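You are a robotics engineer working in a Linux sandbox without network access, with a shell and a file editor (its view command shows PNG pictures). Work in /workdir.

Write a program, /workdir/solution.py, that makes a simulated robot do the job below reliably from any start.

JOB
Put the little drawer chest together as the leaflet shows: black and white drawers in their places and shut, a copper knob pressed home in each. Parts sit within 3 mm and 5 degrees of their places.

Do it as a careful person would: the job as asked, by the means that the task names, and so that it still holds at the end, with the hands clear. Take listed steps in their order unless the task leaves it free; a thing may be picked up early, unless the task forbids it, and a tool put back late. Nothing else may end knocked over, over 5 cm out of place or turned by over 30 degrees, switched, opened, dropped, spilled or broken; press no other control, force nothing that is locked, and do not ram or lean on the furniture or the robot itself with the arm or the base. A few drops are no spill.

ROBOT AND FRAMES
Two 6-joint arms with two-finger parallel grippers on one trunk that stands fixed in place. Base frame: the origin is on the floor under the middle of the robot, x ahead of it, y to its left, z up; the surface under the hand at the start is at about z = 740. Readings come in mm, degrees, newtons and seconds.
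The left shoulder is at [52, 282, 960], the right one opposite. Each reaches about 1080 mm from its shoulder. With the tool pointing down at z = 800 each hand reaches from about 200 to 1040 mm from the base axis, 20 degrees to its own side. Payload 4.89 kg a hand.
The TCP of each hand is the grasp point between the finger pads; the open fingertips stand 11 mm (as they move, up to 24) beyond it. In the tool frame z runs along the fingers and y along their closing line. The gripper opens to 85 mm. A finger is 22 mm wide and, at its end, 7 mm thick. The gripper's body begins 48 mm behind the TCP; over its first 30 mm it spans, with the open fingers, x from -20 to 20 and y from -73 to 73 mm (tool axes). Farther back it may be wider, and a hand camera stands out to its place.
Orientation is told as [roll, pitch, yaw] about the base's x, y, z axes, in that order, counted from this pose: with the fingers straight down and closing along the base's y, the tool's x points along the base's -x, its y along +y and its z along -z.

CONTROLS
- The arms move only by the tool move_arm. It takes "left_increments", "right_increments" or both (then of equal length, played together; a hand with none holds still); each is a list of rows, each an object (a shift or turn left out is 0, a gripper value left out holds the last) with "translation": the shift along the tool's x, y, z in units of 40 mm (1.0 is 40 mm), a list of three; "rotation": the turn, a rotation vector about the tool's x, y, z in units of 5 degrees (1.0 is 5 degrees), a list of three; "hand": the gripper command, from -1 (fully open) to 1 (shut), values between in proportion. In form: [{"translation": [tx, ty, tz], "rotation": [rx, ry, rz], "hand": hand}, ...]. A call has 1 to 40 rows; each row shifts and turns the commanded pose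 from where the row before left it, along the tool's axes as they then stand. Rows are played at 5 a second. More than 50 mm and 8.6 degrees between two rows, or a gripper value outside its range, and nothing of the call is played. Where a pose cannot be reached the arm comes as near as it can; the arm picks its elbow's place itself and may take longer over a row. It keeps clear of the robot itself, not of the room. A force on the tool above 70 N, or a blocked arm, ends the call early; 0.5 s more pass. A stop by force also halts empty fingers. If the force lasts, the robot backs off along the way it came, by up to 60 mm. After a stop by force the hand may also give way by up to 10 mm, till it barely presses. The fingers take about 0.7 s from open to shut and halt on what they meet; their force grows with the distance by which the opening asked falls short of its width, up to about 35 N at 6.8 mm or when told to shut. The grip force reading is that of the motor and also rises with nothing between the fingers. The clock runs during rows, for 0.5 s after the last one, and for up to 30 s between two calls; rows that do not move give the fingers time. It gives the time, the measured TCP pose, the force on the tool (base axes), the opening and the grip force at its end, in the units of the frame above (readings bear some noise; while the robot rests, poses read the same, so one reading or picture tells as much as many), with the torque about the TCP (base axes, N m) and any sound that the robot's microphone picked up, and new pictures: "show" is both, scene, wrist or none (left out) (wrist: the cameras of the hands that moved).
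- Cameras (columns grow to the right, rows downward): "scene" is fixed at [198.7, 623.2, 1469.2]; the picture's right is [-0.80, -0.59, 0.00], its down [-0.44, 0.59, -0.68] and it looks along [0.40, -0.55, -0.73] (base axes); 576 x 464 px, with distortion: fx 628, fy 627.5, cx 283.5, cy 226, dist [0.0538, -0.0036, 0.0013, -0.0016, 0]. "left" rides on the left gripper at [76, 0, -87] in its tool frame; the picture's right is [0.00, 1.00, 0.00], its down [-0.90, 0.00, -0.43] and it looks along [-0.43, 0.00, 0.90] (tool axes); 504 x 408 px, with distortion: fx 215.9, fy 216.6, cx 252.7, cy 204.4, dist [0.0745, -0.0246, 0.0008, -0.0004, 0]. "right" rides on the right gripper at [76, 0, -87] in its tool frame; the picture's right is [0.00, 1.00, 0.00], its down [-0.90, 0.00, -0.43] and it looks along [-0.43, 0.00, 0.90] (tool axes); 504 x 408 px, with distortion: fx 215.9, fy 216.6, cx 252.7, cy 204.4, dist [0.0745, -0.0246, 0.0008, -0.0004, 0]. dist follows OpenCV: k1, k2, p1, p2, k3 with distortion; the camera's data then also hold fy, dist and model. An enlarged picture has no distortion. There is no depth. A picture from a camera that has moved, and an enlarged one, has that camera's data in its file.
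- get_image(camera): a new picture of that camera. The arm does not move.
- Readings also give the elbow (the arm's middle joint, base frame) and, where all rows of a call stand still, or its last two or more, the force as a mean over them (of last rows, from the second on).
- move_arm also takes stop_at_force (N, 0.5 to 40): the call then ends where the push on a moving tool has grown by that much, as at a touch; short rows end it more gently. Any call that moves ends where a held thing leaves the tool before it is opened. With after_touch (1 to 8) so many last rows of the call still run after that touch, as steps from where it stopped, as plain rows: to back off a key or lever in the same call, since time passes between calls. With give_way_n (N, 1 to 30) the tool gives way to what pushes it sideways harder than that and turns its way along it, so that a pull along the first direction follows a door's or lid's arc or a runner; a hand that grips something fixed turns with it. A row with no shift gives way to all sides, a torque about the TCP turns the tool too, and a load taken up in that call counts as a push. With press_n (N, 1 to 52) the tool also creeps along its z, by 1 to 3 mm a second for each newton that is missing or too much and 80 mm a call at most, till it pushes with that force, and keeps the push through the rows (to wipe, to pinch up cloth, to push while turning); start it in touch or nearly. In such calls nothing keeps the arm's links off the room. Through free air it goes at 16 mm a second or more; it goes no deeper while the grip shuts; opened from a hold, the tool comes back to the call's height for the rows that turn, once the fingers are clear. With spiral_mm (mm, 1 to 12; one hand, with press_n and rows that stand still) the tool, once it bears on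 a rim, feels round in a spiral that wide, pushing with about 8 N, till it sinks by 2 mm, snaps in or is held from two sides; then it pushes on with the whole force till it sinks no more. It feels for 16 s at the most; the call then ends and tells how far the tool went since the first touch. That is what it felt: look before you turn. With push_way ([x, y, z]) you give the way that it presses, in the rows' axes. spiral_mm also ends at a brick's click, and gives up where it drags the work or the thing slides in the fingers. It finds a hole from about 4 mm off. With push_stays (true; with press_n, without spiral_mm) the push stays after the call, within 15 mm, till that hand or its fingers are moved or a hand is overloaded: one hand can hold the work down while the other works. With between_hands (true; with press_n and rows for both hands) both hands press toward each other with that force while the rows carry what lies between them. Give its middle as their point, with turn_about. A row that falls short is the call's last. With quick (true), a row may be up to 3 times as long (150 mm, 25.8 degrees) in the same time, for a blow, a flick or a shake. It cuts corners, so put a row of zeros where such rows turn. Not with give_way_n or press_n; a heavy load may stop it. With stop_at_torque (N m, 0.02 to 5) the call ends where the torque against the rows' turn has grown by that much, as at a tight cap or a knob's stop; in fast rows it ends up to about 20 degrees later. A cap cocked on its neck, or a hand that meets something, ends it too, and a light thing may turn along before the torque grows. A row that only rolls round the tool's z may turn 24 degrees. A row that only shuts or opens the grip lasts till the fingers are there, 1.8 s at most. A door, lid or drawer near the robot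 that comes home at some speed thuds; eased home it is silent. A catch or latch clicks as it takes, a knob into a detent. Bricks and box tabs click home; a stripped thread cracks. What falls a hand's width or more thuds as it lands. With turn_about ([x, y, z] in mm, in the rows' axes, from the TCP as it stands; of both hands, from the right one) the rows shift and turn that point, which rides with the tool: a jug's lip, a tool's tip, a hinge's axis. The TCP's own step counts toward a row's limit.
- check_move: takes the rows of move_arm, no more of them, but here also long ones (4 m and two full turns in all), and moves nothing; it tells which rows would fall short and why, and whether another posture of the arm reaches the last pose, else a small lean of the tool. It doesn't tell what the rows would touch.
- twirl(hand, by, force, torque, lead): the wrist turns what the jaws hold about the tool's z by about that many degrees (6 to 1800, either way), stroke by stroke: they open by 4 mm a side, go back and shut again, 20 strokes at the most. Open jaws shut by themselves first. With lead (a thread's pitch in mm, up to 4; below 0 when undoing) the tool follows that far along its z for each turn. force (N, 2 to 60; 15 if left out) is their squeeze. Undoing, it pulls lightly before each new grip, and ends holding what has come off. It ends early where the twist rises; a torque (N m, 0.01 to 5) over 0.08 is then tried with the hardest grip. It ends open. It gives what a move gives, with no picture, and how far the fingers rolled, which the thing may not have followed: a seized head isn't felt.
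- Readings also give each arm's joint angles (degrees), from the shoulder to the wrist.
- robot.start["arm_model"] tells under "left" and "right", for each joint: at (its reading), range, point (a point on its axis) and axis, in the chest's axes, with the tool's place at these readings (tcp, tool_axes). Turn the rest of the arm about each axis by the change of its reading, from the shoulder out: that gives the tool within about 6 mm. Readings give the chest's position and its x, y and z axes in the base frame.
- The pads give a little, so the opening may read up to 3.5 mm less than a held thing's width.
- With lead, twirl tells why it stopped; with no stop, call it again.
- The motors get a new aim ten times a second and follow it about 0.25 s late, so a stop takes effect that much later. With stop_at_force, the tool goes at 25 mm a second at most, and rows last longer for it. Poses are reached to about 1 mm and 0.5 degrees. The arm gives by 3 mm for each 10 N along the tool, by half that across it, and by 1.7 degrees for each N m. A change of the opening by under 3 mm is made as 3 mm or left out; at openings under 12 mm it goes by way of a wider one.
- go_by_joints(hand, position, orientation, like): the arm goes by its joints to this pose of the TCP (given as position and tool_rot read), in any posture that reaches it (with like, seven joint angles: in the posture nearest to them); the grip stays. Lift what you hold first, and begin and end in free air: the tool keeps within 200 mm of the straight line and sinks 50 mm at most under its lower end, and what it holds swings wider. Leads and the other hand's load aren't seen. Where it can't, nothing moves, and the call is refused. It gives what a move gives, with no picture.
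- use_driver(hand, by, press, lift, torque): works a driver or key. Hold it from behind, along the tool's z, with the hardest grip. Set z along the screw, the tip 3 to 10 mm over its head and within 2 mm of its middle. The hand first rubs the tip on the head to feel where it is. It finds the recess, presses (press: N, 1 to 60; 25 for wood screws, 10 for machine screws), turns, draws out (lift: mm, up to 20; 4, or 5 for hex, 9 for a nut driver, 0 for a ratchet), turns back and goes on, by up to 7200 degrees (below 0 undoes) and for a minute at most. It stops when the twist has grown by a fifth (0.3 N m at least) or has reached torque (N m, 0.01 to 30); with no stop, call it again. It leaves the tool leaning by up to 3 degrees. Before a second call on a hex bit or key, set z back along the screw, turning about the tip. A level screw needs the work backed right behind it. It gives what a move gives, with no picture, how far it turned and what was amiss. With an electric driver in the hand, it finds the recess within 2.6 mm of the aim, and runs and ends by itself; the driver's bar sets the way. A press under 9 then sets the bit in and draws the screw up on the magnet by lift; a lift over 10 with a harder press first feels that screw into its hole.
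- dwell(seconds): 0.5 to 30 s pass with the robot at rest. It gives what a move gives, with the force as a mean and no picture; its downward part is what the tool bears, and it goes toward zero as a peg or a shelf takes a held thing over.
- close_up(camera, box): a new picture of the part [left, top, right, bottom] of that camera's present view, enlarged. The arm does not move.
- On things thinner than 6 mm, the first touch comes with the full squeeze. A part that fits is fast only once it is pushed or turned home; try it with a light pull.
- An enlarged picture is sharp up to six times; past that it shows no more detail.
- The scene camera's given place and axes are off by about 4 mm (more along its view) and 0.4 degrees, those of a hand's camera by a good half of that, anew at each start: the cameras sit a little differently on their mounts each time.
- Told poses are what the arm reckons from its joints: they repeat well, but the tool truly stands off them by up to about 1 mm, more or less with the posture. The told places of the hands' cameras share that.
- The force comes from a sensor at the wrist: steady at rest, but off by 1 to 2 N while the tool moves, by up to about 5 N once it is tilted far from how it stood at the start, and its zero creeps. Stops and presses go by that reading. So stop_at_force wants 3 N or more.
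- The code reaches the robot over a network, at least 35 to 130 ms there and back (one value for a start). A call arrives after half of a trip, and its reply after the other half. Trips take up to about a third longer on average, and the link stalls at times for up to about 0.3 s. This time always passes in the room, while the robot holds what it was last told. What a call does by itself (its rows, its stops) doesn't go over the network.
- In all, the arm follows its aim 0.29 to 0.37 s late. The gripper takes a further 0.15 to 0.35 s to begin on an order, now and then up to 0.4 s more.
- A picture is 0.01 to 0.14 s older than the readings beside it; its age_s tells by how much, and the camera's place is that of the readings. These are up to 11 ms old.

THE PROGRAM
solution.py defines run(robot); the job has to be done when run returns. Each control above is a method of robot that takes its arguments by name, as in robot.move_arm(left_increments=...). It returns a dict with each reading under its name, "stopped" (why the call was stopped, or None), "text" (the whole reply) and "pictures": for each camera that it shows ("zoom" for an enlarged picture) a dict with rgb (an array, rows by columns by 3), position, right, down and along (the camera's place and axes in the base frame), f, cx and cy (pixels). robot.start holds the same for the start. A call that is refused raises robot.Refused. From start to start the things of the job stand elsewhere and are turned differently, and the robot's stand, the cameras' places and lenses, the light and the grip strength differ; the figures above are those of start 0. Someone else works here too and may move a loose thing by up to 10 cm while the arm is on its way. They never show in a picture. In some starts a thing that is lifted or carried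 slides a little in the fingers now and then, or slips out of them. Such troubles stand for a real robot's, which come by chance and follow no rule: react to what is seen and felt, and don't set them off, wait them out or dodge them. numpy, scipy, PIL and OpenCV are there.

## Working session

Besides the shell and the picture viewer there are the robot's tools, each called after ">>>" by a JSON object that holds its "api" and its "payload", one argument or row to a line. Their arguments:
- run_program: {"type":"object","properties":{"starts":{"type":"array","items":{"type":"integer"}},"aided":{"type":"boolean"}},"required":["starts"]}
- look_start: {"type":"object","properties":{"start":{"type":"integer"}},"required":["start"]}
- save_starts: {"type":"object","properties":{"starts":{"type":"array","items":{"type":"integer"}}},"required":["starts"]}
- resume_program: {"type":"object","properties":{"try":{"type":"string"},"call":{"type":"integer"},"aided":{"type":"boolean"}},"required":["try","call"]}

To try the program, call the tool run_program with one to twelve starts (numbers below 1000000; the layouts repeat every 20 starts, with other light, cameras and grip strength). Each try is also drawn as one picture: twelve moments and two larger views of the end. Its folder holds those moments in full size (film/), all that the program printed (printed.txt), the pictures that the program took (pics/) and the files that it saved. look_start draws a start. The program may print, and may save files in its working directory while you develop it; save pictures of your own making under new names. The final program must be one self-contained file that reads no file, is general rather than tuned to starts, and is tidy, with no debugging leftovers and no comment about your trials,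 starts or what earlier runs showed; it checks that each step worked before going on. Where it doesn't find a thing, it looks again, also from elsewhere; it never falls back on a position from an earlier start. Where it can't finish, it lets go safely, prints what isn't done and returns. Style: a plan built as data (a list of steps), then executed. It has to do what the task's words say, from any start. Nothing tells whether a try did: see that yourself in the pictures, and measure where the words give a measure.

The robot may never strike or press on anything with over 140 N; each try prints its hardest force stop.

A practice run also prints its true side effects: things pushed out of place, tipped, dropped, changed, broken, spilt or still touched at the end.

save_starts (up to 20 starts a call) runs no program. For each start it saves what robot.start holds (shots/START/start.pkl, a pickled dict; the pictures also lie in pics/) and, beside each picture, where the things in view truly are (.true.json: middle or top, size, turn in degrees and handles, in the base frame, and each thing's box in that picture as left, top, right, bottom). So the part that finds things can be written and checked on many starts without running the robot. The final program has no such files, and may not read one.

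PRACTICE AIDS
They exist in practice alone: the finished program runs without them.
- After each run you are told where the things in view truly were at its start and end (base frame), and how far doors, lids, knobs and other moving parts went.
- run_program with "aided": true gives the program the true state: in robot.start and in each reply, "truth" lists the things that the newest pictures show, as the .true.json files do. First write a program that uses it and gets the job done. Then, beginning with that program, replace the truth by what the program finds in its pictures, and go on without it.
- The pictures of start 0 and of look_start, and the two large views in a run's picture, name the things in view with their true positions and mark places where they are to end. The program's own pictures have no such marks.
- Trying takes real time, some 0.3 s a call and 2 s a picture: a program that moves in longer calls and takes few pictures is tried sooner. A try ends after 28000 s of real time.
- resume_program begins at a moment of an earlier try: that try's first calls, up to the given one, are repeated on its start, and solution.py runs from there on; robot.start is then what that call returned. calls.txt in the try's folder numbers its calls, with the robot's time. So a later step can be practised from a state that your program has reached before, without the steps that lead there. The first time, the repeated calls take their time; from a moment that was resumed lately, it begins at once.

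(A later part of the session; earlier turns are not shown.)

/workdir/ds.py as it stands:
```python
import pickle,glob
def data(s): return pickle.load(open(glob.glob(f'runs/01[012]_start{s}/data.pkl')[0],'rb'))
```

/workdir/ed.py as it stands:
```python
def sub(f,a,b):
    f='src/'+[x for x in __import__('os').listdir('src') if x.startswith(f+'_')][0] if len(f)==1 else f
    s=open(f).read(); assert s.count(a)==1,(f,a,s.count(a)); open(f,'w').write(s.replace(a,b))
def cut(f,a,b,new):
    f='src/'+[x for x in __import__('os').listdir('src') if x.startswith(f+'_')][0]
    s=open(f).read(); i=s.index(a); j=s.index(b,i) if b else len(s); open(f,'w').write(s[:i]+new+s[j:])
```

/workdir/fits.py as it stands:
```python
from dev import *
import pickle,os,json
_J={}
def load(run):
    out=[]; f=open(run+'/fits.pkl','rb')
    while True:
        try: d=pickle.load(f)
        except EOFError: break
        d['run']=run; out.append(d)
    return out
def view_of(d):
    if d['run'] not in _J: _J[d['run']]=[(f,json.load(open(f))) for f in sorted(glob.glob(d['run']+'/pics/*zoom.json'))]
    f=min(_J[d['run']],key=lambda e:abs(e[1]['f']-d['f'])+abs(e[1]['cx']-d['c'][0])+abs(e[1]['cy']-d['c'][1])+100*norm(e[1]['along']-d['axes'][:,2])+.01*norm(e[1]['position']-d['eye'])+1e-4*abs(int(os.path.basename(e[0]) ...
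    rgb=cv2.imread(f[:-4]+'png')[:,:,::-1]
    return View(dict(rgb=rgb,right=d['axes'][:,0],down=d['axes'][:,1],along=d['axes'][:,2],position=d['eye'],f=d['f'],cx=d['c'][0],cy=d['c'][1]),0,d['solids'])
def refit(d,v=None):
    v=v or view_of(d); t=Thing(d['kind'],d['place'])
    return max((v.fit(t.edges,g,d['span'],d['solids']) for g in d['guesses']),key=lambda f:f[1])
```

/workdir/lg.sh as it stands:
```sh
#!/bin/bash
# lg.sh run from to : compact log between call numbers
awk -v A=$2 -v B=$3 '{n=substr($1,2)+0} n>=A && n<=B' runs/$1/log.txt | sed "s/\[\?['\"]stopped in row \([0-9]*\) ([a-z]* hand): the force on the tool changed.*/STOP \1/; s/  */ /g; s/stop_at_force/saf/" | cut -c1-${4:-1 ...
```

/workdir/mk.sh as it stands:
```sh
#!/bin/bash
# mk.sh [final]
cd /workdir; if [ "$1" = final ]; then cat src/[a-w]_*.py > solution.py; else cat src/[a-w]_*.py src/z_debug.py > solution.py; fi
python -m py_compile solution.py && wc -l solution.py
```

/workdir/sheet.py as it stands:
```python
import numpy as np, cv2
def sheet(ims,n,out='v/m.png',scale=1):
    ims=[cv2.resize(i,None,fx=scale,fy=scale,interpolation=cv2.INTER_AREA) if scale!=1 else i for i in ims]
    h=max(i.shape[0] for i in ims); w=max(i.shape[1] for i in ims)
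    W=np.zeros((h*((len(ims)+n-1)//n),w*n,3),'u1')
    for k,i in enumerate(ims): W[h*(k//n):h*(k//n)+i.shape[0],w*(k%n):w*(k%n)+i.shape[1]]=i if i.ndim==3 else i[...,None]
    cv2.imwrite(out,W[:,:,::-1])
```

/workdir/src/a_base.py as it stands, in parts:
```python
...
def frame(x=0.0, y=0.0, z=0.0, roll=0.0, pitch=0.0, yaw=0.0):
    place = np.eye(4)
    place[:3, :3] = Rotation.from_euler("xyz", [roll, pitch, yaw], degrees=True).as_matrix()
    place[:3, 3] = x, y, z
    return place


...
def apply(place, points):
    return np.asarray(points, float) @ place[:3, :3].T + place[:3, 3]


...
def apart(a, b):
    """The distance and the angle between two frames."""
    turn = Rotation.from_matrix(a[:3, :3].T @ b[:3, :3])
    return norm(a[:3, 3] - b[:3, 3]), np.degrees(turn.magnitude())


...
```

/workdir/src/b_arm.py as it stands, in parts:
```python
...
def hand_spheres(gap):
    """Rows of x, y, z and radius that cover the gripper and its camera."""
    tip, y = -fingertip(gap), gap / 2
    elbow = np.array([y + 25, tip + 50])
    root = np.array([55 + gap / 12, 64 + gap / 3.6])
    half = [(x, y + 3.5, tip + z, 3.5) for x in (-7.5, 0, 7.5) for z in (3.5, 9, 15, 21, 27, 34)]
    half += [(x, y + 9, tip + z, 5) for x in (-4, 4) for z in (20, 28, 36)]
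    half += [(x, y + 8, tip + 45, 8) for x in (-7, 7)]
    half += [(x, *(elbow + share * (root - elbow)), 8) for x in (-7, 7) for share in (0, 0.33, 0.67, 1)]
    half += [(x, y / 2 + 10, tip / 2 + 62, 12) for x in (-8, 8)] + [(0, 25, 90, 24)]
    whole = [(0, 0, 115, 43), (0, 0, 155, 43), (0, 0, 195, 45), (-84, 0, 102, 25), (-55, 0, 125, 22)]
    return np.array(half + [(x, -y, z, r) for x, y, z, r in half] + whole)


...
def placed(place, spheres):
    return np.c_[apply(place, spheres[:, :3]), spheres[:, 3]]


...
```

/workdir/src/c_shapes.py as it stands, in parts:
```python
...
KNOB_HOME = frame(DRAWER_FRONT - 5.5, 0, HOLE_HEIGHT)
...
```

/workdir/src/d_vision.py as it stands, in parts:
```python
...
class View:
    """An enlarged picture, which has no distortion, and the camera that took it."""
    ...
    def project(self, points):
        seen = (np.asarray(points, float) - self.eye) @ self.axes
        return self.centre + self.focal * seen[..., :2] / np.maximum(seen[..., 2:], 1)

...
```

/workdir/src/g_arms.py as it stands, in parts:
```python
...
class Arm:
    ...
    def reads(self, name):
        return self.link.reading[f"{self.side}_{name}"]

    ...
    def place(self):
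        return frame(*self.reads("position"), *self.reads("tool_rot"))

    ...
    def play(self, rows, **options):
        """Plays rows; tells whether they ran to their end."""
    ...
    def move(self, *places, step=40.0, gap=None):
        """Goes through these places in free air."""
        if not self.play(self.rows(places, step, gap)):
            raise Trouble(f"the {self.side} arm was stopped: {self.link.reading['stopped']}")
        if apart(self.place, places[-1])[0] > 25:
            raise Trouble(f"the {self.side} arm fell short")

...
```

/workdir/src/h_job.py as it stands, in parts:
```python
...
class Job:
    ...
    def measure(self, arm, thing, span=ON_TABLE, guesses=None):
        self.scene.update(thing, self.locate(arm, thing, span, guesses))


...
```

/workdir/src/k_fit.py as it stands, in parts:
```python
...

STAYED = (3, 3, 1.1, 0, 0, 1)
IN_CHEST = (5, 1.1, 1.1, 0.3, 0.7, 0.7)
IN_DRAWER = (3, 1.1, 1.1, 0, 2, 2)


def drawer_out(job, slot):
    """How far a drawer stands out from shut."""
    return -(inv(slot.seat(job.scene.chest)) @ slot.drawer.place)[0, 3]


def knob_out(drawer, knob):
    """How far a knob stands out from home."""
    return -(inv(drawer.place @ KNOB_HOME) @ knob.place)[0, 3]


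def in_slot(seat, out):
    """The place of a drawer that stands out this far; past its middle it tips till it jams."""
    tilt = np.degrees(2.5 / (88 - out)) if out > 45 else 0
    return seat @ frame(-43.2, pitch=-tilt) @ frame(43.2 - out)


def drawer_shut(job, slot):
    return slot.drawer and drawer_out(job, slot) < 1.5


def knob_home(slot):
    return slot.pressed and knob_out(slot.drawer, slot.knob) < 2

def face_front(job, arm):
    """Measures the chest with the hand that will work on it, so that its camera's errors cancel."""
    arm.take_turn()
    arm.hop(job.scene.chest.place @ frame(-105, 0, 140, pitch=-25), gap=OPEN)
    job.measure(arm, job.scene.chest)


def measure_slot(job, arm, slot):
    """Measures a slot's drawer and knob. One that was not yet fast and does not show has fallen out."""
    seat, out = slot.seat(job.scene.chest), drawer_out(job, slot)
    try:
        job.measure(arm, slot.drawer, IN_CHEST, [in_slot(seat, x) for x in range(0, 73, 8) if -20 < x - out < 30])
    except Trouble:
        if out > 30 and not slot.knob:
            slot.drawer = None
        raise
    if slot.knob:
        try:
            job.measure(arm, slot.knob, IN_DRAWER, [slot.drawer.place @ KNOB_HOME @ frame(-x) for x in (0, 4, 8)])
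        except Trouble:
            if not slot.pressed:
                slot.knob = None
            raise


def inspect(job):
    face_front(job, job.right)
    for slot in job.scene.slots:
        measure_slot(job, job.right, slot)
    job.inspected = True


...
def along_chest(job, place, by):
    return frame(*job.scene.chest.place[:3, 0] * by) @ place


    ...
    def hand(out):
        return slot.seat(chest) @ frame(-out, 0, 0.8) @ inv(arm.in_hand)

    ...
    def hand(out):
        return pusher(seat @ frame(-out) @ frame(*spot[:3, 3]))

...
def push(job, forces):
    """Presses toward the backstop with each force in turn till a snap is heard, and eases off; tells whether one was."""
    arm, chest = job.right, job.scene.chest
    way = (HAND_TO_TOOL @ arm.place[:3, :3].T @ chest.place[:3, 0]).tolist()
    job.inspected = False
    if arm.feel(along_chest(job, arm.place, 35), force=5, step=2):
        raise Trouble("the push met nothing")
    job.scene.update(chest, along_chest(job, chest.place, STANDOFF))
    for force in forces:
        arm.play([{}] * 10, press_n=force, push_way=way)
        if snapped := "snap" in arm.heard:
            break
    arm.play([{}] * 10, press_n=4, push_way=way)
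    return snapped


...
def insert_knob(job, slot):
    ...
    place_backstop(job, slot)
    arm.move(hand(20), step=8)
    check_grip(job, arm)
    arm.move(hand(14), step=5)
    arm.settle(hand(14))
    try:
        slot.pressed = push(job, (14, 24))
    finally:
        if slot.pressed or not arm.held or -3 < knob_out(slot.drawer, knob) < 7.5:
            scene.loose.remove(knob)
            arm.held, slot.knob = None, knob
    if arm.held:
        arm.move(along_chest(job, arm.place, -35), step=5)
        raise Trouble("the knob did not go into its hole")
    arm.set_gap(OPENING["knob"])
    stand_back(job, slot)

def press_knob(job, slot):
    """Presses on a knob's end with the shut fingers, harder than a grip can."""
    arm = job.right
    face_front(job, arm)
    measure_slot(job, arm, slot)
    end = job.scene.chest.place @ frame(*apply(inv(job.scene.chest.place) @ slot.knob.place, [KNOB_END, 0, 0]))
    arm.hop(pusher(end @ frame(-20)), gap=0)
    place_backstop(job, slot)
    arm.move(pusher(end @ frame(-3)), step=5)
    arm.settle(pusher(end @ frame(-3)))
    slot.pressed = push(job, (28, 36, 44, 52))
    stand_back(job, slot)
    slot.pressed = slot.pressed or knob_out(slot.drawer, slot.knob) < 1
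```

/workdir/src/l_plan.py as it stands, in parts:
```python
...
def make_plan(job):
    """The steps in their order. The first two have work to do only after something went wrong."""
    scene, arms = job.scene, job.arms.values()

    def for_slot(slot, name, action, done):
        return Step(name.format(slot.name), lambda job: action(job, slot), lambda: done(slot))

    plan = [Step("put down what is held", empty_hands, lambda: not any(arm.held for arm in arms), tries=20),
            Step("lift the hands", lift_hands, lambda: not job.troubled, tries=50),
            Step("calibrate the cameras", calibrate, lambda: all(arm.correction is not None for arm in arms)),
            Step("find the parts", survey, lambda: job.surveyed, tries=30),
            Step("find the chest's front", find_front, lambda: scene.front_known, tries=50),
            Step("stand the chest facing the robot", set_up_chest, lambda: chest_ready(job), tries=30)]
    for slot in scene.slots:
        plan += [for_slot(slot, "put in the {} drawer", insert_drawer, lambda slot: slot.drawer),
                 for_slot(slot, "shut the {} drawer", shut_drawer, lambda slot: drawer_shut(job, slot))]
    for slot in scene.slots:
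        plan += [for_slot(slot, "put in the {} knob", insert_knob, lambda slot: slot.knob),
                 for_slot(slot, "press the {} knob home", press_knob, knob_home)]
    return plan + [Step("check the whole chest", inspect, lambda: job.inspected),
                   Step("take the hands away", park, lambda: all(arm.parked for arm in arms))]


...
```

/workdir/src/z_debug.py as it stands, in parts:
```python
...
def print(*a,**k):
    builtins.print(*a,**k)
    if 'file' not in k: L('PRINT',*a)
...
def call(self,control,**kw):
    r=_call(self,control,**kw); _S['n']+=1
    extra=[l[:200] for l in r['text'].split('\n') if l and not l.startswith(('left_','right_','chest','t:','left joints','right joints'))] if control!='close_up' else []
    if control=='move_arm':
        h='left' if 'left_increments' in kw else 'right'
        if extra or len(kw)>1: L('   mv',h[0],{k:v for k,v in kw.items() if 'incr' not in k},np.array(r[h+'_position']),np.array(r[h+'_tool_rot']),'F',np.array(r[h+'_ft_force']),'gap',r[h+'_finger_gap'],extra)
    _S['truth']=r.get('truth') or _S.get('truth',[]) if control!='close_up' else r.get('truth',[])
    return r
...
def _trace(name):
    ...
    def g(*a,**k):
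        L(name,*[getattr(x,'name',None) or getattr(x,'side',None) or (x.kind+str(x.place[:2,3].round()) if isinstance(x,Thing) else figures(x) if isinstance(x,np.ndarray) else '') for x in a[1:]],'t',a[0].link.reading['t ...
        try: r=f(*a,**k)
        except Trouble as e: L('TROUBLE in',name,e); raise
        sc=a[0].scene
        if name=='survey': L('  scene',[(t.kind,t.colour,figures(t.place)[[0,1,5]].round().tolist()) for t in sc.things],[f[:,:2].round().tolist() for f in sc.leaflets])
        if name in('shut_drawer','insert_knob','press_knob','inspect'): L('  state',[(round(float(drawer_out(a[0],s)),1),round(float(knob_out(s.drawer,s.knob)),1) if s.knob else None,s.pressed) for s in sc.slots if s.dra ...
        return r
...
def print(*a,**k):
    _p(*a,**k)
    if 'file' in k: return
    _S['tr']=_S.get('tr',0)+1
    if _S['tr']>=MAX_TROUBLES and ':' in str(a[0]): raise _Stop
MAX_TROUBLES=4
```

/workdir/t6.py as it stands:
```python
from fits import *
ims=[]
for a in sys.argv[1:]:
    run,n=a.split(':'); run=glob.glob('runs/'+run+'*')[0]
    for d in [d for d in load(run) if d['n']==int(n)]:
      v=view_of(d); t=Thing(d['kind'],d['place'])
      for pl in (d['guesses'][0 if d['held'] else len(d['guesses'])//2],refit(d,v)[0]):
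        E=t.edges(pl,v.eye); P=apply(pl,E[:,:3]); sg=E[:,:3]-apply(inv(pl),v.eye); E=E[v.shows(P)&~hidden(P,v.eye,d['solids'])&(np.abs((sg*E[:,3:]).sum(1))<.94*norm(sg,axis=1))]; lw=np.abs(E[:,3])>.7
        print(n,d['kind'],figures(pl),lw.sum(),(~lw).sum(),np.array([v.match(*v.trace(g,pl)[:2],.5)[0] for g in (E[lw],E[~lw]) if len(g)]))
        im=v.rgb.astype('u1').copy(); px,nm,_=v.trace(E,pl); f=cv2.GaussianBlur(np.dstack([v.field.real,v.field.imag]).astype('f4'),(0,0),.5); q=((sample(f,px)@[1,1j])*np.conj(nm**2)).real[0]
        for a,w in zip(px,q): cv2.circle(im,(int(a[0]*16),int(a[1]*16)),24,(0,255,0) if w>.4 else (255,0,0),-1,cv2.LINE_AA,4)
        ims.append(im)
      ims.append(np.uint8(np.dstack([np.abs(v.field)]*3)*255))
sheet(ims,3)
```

```bash
cd /workdir && cat > t12.py <<'EOF'
from dev import *
import pickle
ims=[]
for P,gap,p in pickle.load(open(sorted(glob.glob('runs/*/hand.pkl'))[-1],'rb')):
    v=View(p,0,[]); k=2
    im=cv2.resize(np.uint8(255*(v.rgb/255)**.6),None,fx=k,fy=k,interpolation=cv2.INTER_CUBIC)
    S=placed(P,hand_spheres(gap)); 
    for s in S[S[:,3]>8.5]:
        cv2.circle(im,tuple((v.project(s[:3])*k).astype(int)),int(k*s[3]*v.focal/norm(s[:3]-v.eye)),(255,0,255),1)
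    for z in (50,75,100,125,150):
        for x in range(-100,101,10): cv2.circle(im,tuple((v.project(apply(P,[x,0,z]))*k).astype(int)),3 if x%50==0 else 1,(255,255,0),-1)
    c=(v.project(apply(P,[0,0,100]))*k).astype(int)
    ims.append(im[max(c[1]-330,0):,max(c[0]-300,0):][:660,:600])
cv2.imwrite('v/m.png',np.hstack(ims)[:,:,::-1])
EOF
python t12.py
```

```text
(no output)
```

View /workdir/v/m.png

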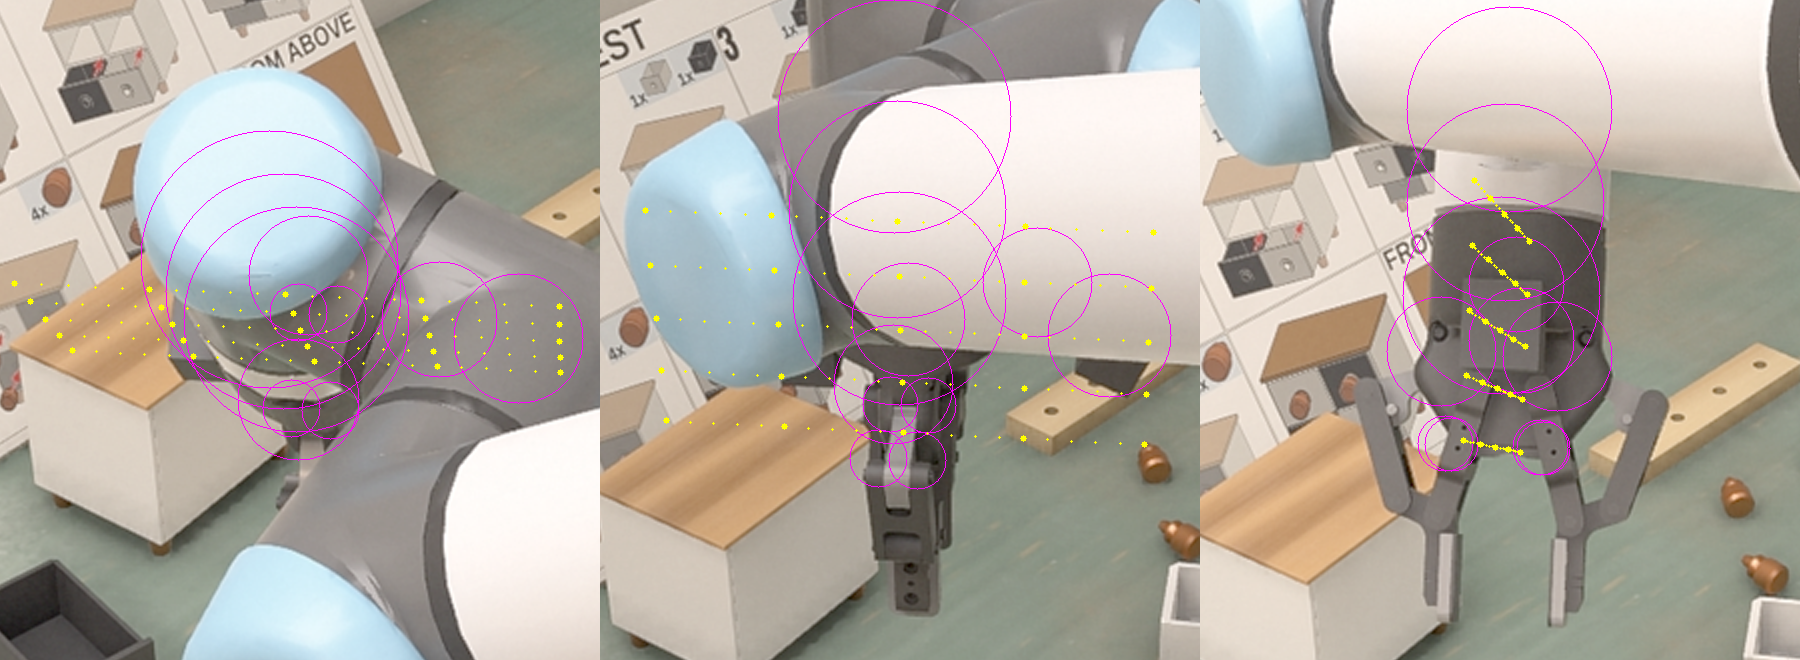

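```bash
cd /workdir && python - <<'EOF'
from ed import *
sub('b','''    whole = [(0, 0, 115, 43),''','''    half += [(47, y, z, 7) for y in (4, 11) for z in (87, 100, 113)]
    whole = [(0, 0, 115, 43),''')
EOF
./lg.sh 023_start4 471 546 | grep "fit\|state"; python t6.py 023_start4:520 023_start4:475 023_start4:545
```

```text
[471] fit knob 0.82 [610. 102.7 827.5 0.1 0.1 -1.5] d [ 3.5 -0.1 0.2 -0.3 0. ] err [-0. -0.3 0.5]
[471] state [(-0.5, 0.7, True), (-0.6, -0.0, True), (0.5, -0.6, True), (-0.8, 0.5, True)]
[474] fit chest 0.76 [667.4 132.7 741.2 0. -0. -1.6] d [ 0.1 -0.1 1.2 -0. 0. ] err [-0.6 0.7 1.2]
[475] fit drawer 0.85 [661.9 163.4 761.2 0.1 0.1 -1.3] d err [-0.1 0.3 1.2]
[476] fit knob 0.82 [609. 164.7 781.7 0.1 0.2 -0.9] d [3.6 0.2 0.4 0.1 0.4] err [0. 0.7 0.7]
[477] fit drawer 0.93 [660.2 101.6 761.5 0.1 -0.2 -1.7] d err [0.1 0.6 1.5]
[478] fit knob 0.74 [608. 102.7 781.3 0.1 0.3 -2. ] d [ 4.3 -0.4 -0.1 0.5 -0.3] err [ 1. -0.3 0.3]
[479] fit drawer 0.90 [663. 163.3 807.4 0.1 -0.1 -1.2] d err [0. 0.3 1.4]
[480] fit knob 0.80 [610.9 164.6 827.6 0.1 0.5 -1.2] d [ 4.4 0.3 0.3 0.6 -0. ] err [0.9 0.6 0.6]
[481] fit drawer 0.89 [662.8 101.5 807. 0.1 0.1 -1.5] d err [0.8 0.5 1. ]
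[482] fit knob 0.81 [610. 102.7 827.7 0.1 0.1 -1.4] d [ 3.7 -0.2 0.6 0.1 0. ] err [ 0. -0.3 0.7]
[482] state [(1.9, 0.4, True), (1.9, -0.3, True), (0.7, -0.4, True), (-0.7, 0.3, True)]
[485] fit chest 0.83 [667.6 133. 741. 0. -0. -1.6] d [ 0.2 0.3 1. -0. 0. ] err [-0.4 1. 1. ]
[486] fit drawer 0.81 [662. 163.7 760.9 0.1 0.1 -1.3] d err [0.1 0.7 0.9]
[487] fit knob 0.83 [609.3 165.1 781.2 0.1 0.3 -0.6] d [3.7 0.3 0.2 0.2 0.7] err [0.3 1.1 0.2]
[494] fit chest 0.85 [669.1 132.4 740.9 -0. -0. -1.9] d [ 1.6 -0.6 0.9 -0. -0.3] err [0.1 0.4 0.9]
[495] fit drawer 0.83 [665.8 162.8 761.2 0.1 0.7 -1.7] d err [0.1 0.8 1.2]
[496] fit knob 0.85 [612.6 164.4 782. 0.1 0. -1.6] d [ 3. 0.1 0.1 -0.7 0.1] err [-0.4 0.4 1. ]
[496] state [(-0.1, 1.0, True), (1.9, -0.3, True), (0.7, -0.4, True), (-0.7, 0.3, True)]
[499] fit chest 0.82 [669. 132.2 741. -0. -0. -1.9] d [-0.1 -0.1 1. -0. 0. ] err [0. 0.2 1. ]
[500] fit drawer 0.93 [661.8 101.2 761.1 0.1 -0.1 -2. ] d err [0.7 0.1 1.1]
[501] fit knob 0.74 [609.6 102.5 780.8 0.1 0.3 -2.3] d [ 4.3 -0.5 -0.2 0.4 -0.2] err [ 0.6 0.5 -0.2]
[508] fit chest 0.80 [671.4 132.5 740.7 -0. -0. -0.9] d [ 2.4 0.3 0.7 -0. 1. ] err [-0.6 0.5 0.7]
[509] fit drawer 0.89 [667.1 102.3 760.5 0. 0.5 -1. ] d [16.6 0.8 0.2 0.5 -0.1] err [0.2 0.3 0.5]
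[510] fit knob 0.77 [614.5 102.9 781. 0. -0. -1.1] d [ 3.8 -0.4 0.1 -0.5 -0.1] err [ 0.5 -0.1 -0. ]
[510] state [(-0.1, 1.0, True), (-0.6, 0.2, True), (0.7, -0.4, True), (-0.7, 0.3, True)]
[513] fit chest 0.82 [671.9 132.6 740.9 -0. -0. -1. ] d [ 0.5 0.1 0.9 -0. -0. ] err [-0.1 0.6 0.9]
[514] fit drawer 0.82 [666.5 162.6 762.1 0.1 0.9 -0.6] d err [-1.2 -0.5 2.1]
[515] fit knob 0.80 [614.5 163.7 782.3 0.1 -0.1 -0.7] d [ 4.3 0.6 -0.6 -0.9 -0.1] err [-0.5 0.7 1.3]
[516] fit drawer 0.88 [667.2 102.4 760.6 0.1 0.5 -1. ] d err [0.4 0.4 0.6]
[517] fit knob 0.76 [614.6 102.9 781.1 0. -0. -1.2] d [ 3.7 -0.4 0.1 -0.5 -0.2] err [ 0.6 -0.1 0.1]
[518] fit drawer 0.91 [666.9 163. 807.2 0.1 -0.1 -0.6] d err [-0.2 -0. 1.2]
[519] fit knob 0.81 [614.7 163.8 827.3 0.1 0.4 -0.5] d [4.3 0.3 0.2 0.6 0.1] err [0.7 0.8 0.3]
[520] fit drawer 0.83 [663.5 102.8 807.9 0. 0.7 -1.2] d err [-3.2 1.8 1.9]
[521] fit knob 0.73 [614.1 102.3 827.7 0. 0.2 -0.8] d [ 6.9 -1.5 -0.8 -0.5 0.4] err [0.1 0.3 0.7]
[521] state [(1.5, -0.3, True), (-0.3, 0.3, True), (1.1, -0.3, True), (3.4, -2.9, True)]
[524] fit chest 0.84 [671.6 132.7 740.9 0. -0. -0.9] d [-0.3 0.1 0.9 -0. 0.1] err [-0.4 0.7 0.9]
[525] fit drawer 0.84 [664. 102.7 808.6 0. 0.2 -1.5] d [13.4 0.9 2.2 0.2 -0.6] err [-2.9 1.6 2.6]
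[526] fit knob 0.72 [613.9 102.4 827.7 0. -0.1 -1.1] d [ 6.3 -1.5 -1.1 -0.3 0.4] err [-0.1 0.4 0.7]
[533] fit chest 0.83 [675.3 133.3 740.9 0. -0. 0.3] d [ 3.7 0.7 0.9 -0. 1.2] err [-0.7 0.3 0.9]
[534] fit drawer 0.91 [670.3 103.3 807.4 0. 0.4 -0. ] d [15.4 1. 1. 0.4 -0.3] err [-0.5 1.3 1.4]
[535] fit knob 0.77 [619. 102.5 827.3 0. 0.3 0.1] d [ 5. -0.8 -0.5 -0.1 0.1] err [-0. 0.5 0.3]
[535] state [(1.5, -0.3, True), (-0.3, 0.3, True), (1.1, -0.3, True), (0.6, -1.0, True)]
[538] fit chest 0.83 [675.8 133.5 740.9 -0. -0. 0.3] d [ 0.5 0.1 0.9 -0. -0.1] err [-0.2 0.5 0.9]
[539] fit drawer 0.83 [669.7 163.4 762.1 0.1 0.8 0.6] d err [-0.9 0.3 2.1]
[540] fit knob 0.82 [617.9 163.5 782.1 0.1 -0.1 0.6] d [ 4.4 0.7 -0.7 -0.9 -0. ] err [-0.1 0.5 1.1]
[541] fit drawer 0.83 [671.5 103.2 760.6 0. 0.6 0.2] d err [0.7 1.2 0.6]
[542] fit knob 0.74 [619.2 102.6 780.9 0. 0.1 -0.2] d [ 4. -0.4 -0.3 -0.5 -0.4] err [ 1.2 0.6 -0.1]
[543] fit drawer 0.90 [670.2 163.8 807. 0.1 -0.1 0.6] d err [0.2 0.7 1. ]
[544] fit knob 0.82 [618. 163.5 827.2 0.1 0.5 0.7] d [4.4 0.3 0.3 0.6 0.1] err [1. 0.5 0.2]
[545] fit drawer 0.90 [670.4 103.4 807.6 0. 0.4 0. ] d err [-0.5 1.4 1.6]
[546] fit knob 0.79 [619.3 102.5 827.2 0. 0.4 0.1] d [ 5.3 -0.9 -0.8 0. 0.1] err [0.3 0.5 0.2]
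[546] state [(1.4, -0.4, True), (-0.1, 0.0, True), (0.9, -0.4, True), (1.0, -1.3, True)]
520 drawer [650.93 101.94 806.38  -0.    -0.    -0.96] 16 89 [0.12 0.12]
520 drawer [663.51 102.83 807.88   0.03   0.69  -1.16] 7 84 [0.23 0.94]
475 drawer [647.8  164.24 760.71   0.    -0.    -1.58] 17 73 [0.05 0.06]
475 drawer [661.86 163.37 761.21   0.08   0.1   -1.31] 7 69 [0.67 0.9 ]
545 drawer [655.42 102.36 806.36  -0.    -0.     0.26] 16 85 [0.01 0.01]
545 drawer [670.38 103.45 807.6    0.05   0.37   0.01] 5 81 [0.49 0.97]
```

View /workdir/v/m.png

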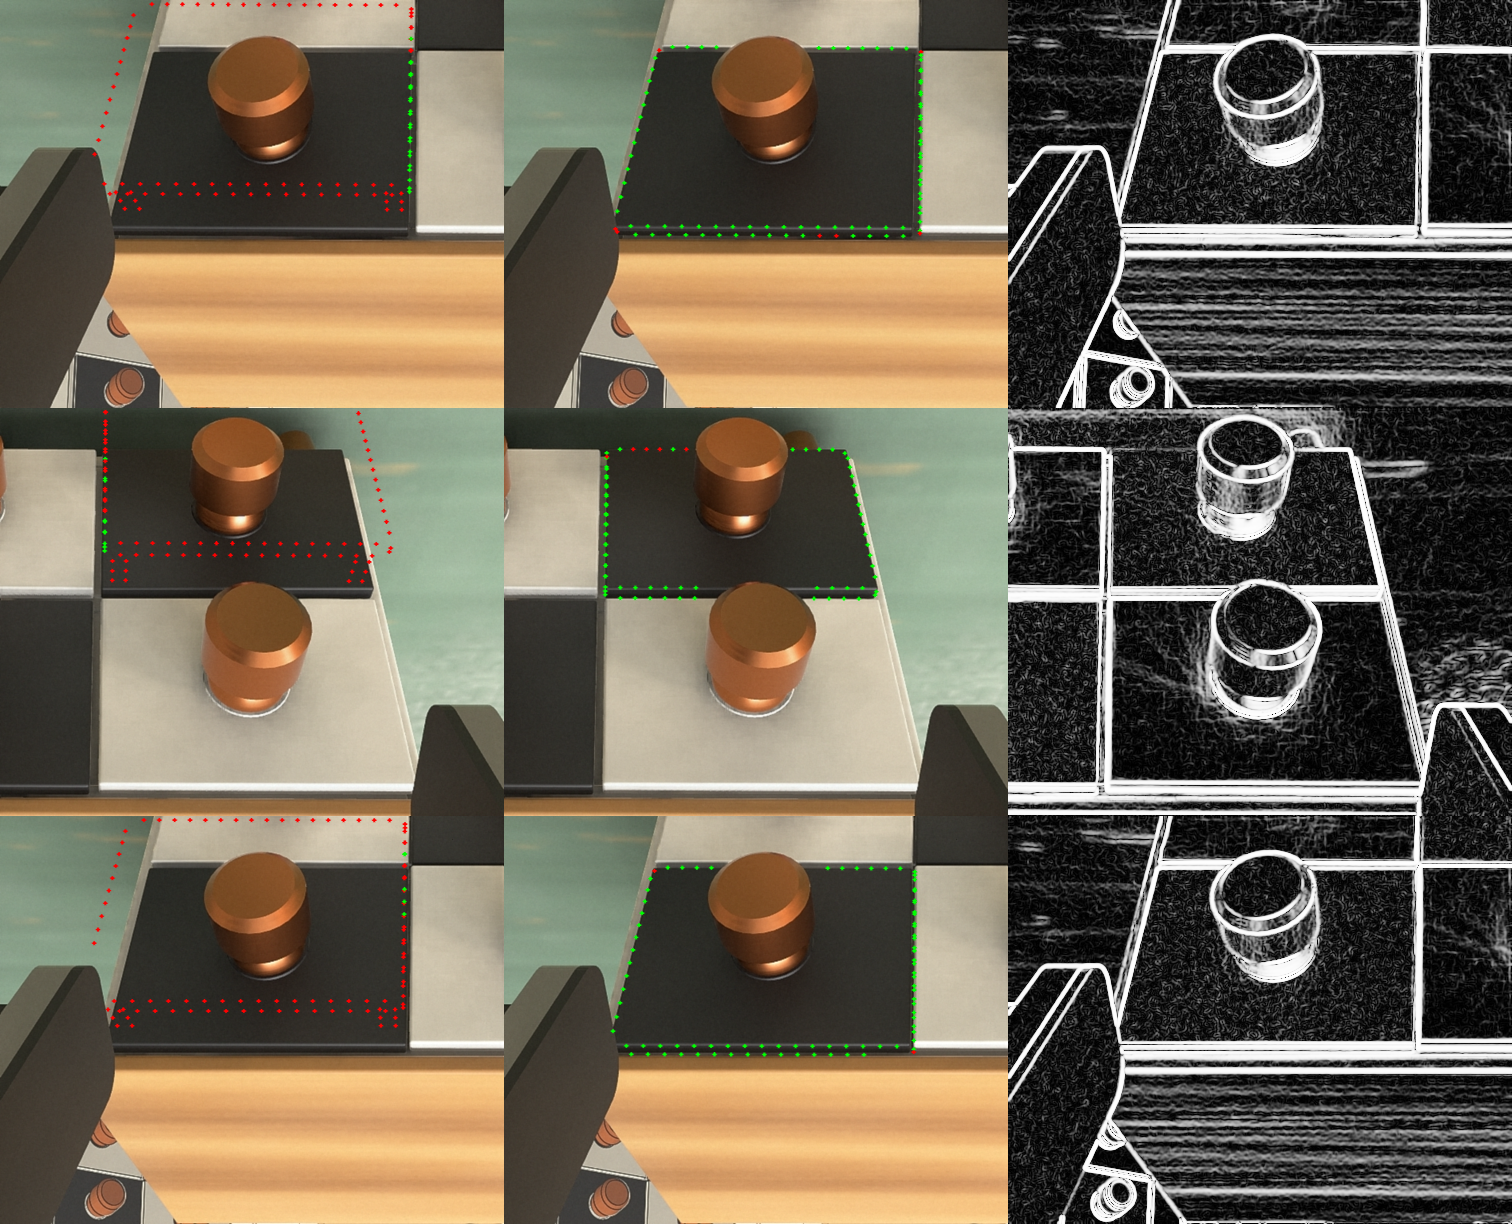

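```bash
cd /workdir && cat > t13.py <<'EOF'
from fits import *
spans=[(5,1.1,1.1,.3,.7,.7),(5,.7,.2,0,.2,.4),(5,.3,.1,0,.1,.2),(5,.15,.05,0,.05,.1)]
E={i:[] for i in range(len(spans))}
for run in ('021_start1','023_start4','023_start5'):
  ce=None
  for d in load('runs/'+run):
    if not d['truth']: continue
    if d['kind']=='chest': ce=apply(d['place'],[0,0,58])-d['truth'][0]['centre']
    if d['kind']=='drawer' and not d['held'] and d['span'][0]==5 and d['m']>.5:
      v=view_of(d); g=sorted(d['guesses'],key=lambda g:apart(g,d['place'])[0])[:2]; d['guesses']=g
      for i,s in enumerate(spans):
        d['span']=s; p,m=refit(d,v); E[i].append([*(apply(p,[0,0,22])-d['truth'][0]['centre']-ce*[1,0,0]),m])
for i,s in enumerate(spans):
  e=np.array(E[i]); print(s,len(e),'mean',e.mean(0),'sd',e.std(0),'min',e.min(0),'max',e.max(0))
EOF
time python t13.py
```

```text
(5, 1.1, 1.1, 0.3, 0.7, 0.7) 86 mean [0.26 0.29 0.66 0.84] sd [0.85 0.51 0.7  0.04] min [-3.18 -0.91 -0.85  0.7 ] max [1.83 1.81 2.59 0.93]
(5, 0.7, 0.2, 0, 0.2, 0.4) 86 mean [1.   0.27 0.09 0.77] sd [0.79 0.56 0.46 0.11] min [-2.1  -1.22 -1.08  0.4 ] max [2.94 2.25 0.81 0.93]
(5, 0.3, 0.1, 0, 0.1, 0.2) 86 mean [1.18 0.32 0.05 0.75] sd [0.88 0.62 0.46 0.12] min [-2.3  -1.41 -1.15  0.3 ] max [3.85 2.16 0.74 0.92]
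(5, 0.15, 0.05, 0, 0.05, 0.1) 86 mean [1.28 0.36 0.04 0.7 ] sd [0.85 0.7  0.46 0.13] min [-2.14 -1.75 -1.17  0.24] max [3.88 1.98 0.72 0.9 ]
real	0m47.847s
user	0m47.375s
sys	0m0.278s
```

```bash
cd /workdir && python - <<'EOF'
from ed import *
cut('k','STAYED = ','def face_front','''STAYED = (3, 3, 1.1, 0, 0, 1)
IN_CHEST = (5, 1.1, 1.1, 0.3, 0.7, 0.7)
IN_DRAWER = (3, 1.1, 1.1, 0, 2, 2)
TIGHT_PART = 4.0


def stands_out(thing, home):
    """How far a drawer or a knob is short of this place."""
    return -(inv(home) @ thing.place)[0, 3]


def drawer_out(job, slot):
    return stands_out(slot.drawer, slot.seat(job.scene.chest))


def drawer_shut(job, slot):
    return slot.drawer and drawer_out(job, slot) < (1.4 if slot.pressed else 2.5)


def in_slot(seat, out):
    """The place of a drawer that stands out this far; past its middle it tips till it jams."""
    tilt = np.degrees(2.5 / (88 - out)) if out > 45 else 0
    return seat @ frame(-43.2, pitch=-tilt) @ frame(43.2 - out)


''')
cut('k','def measure_slot','def inspect','''def measure_drawer(job, arm, slot):
    """Measures a drawer in its slot. One that stood far out and does not show has fallen."""
    seat, out = slot.seat(job.scene.chest), drawer_out(job, slot)
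    try:
        job.measure(arm, slot.drawer, IN_CHEST, [in_slot(seat, x) for x in range(0, 73, 8) if -20 < x - out < 30])
    except Trouble:
        if out > 30:
            slot.drawer = None
        raise


def measure_knob(job, arm, slot):
    """Measures a knob, which tells best where its drawer is. One that was not fast and does not show has fallen."""
    seat, out = slot.seat(job.scene.chest), drawer_out(job, slot)
    guesses = [seat @ frame(-x) @ KNOB_HOME for x in range(0, 73, 4) if -20 < x - out < 20]
    try:
        job.measure(arm, slot.knob, IN_DRAWER, guesses)
    except Trouble:
        if not slot.pressed:
            slot.knob = None
        raise
    out = stands_out(slot.knob, seat @ KNOB_HOME)
    slot.pressed = slot.pressed or out < 1
    slot.drawer.place = seat @ frame(-out if slot.pressed else min(TIGHT_PART - out, 0))


def measure_slot(job, arm, slot):
    face_front(job, arm)
    (measure_knob if slot.knob else measure_drawer)(job, arm, slot)


''')
s=open('src/k_fit.py').read()
s=s.replace('''    face_front(job, arm)
    measure_slot(job, arm, slot)''','''    measure_slot(job, arm, slot)''').replace('''    face_front(job, job.right)
    measure_slot(job, job.right, slot)''','''    measure_slot(job, job.right, slot)''')
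open('src/k_fit.py','w').write(s)
sub('k','''        measure_slot(job, job.right, slot)
    job.inspected = True''','''        measure_knob(job, job.right, slot)
    job.inspected = True''')
sub('k','''    arm.play([{}] * 10, press_n=4, push_way=way)
''','''    felt = -np.dot(arm.reads("ft_force"), chest.place[:3, 0])
    arm.move(along_chest(job, arm.place, -GIVE * max(felt - 3, 0)), step=2)
''')
sub('k','TIGHT_PART = 4.0\n','TIGHT_PART = 4.0\nGIVE = 0.7\n')
sub('k','-3 < knob_out(slot.drawer, knob) < 7.5','-3 < stands_out(knob, slot.drawer.place @ KNOB_HOME) < 7.5')
sub('k','''    slot.pressed = slot.pressed or knob_out(slot.drawer, slot.knob) < 1
''','')
sub('l','press_knob, knob_home)','press_knob, lambda slot: slot.pressed)')
sub('z','round(float(knob_out(s.drawer,s.knob)),1)','round(float(stands_out(s.knob,s.drawer.place@KNOB_HOME)),1)')
sub('z','s.knob else None,s.pressed)','s.knob else None,int(s.pressed))')
sub('z',"{k:v for k,v in kw.items() if 'incr' not in k}","{k:v for k,v in kw.items() if 'incr' not in k and k!='push_way'}")
sub('z','MAX_TROUBLES=4','MAX_TROUBLES=6')
EOF
./mk.sh; sed -n '/^def stand_back/,$p' src/k_fit.py | head -70
```

```text
1571 solution.py
def stand_back(job, slot):
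    """Takes both hands off the chest and looks at the slot."""
    job.right.move(along_chest(job, job.right.place, -35), step=8)
    job.left.move(along_chest(job, job.left.place, 14), step=5)
    measure_slot(job, job.right, slot)


def insert_knob(job, slot):
    """Pushes a knob into its hole as hard as the grip allows."""
    scene = job.scene
    arm, knob = choose_part(job, "knob")
    if not arm:
        return

    def hand(out):
        x, y, z, *_ = figures(inv(scene.chest.place) @ slot.drawer.place @ KNOB_HOME)
        return scene.chest.place @ frame(x - out, y, z) @ inv(arm.in_hand)

    measure_slot(job, arm, slot)
    pick_up(job, arm, knob, FITTING_GRIP["knob"])
    arm.travel(hand(45))
    check_grip(job, arm)
    place_backstop(job, slot)
    arm.move(hand(20), step=8)
    check_grip(job, arm)
    arm.move(hand(14), step=5)
    arm.settle(hand(14))
    try:
        slot.pressed = push(job, (14, 24))
    finally:
        if slot.pressed or not arm.held or -3 < stands_out(knob, slot.drawer.place @ KNOB_HOME) < 7.5:
            scene.loose.remove(knob)
            arm.held, slot.knob = None, knob
    if arm.held:
        arm.move(along_chest(job, arm.place, -35), step=5)
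        raise Trouble("the knob did not go into its hole")
    arm.set_gap(OPENING["knob"])
    stand_back(job, slot)


def press_knob(job, slot):
    """Presses on a knob's end with the shut fingers, harder than a grip can."""
    arm = job.right
    measure_slot(job, arm, slot)
    end = job.scene.chest.place @ frame(*apply(inv(job.scene.chest.place) @ slot.knob.place, [KNOB_END, 0, 0]))
    arm.hop(pusher(end @ frame(-20)), gap=0)
    place_backstop(job, slot)
    arm.move(pusher(end @ frame(-3)), step=5)
    arm.settle(pusher(end @ frame(-3)))
    slot.pressed = push(job, (28, 36, 44, 52))
    stand_back(job, slot)
```

```bash
cd /workdir && sed -i 's/(1.4 if slot.pressed else 2.5)/(1.4 if slot.pressed else 2.0)/' src/k_fit.py && ./mk.sh
```

```text
1571 solution.py
```

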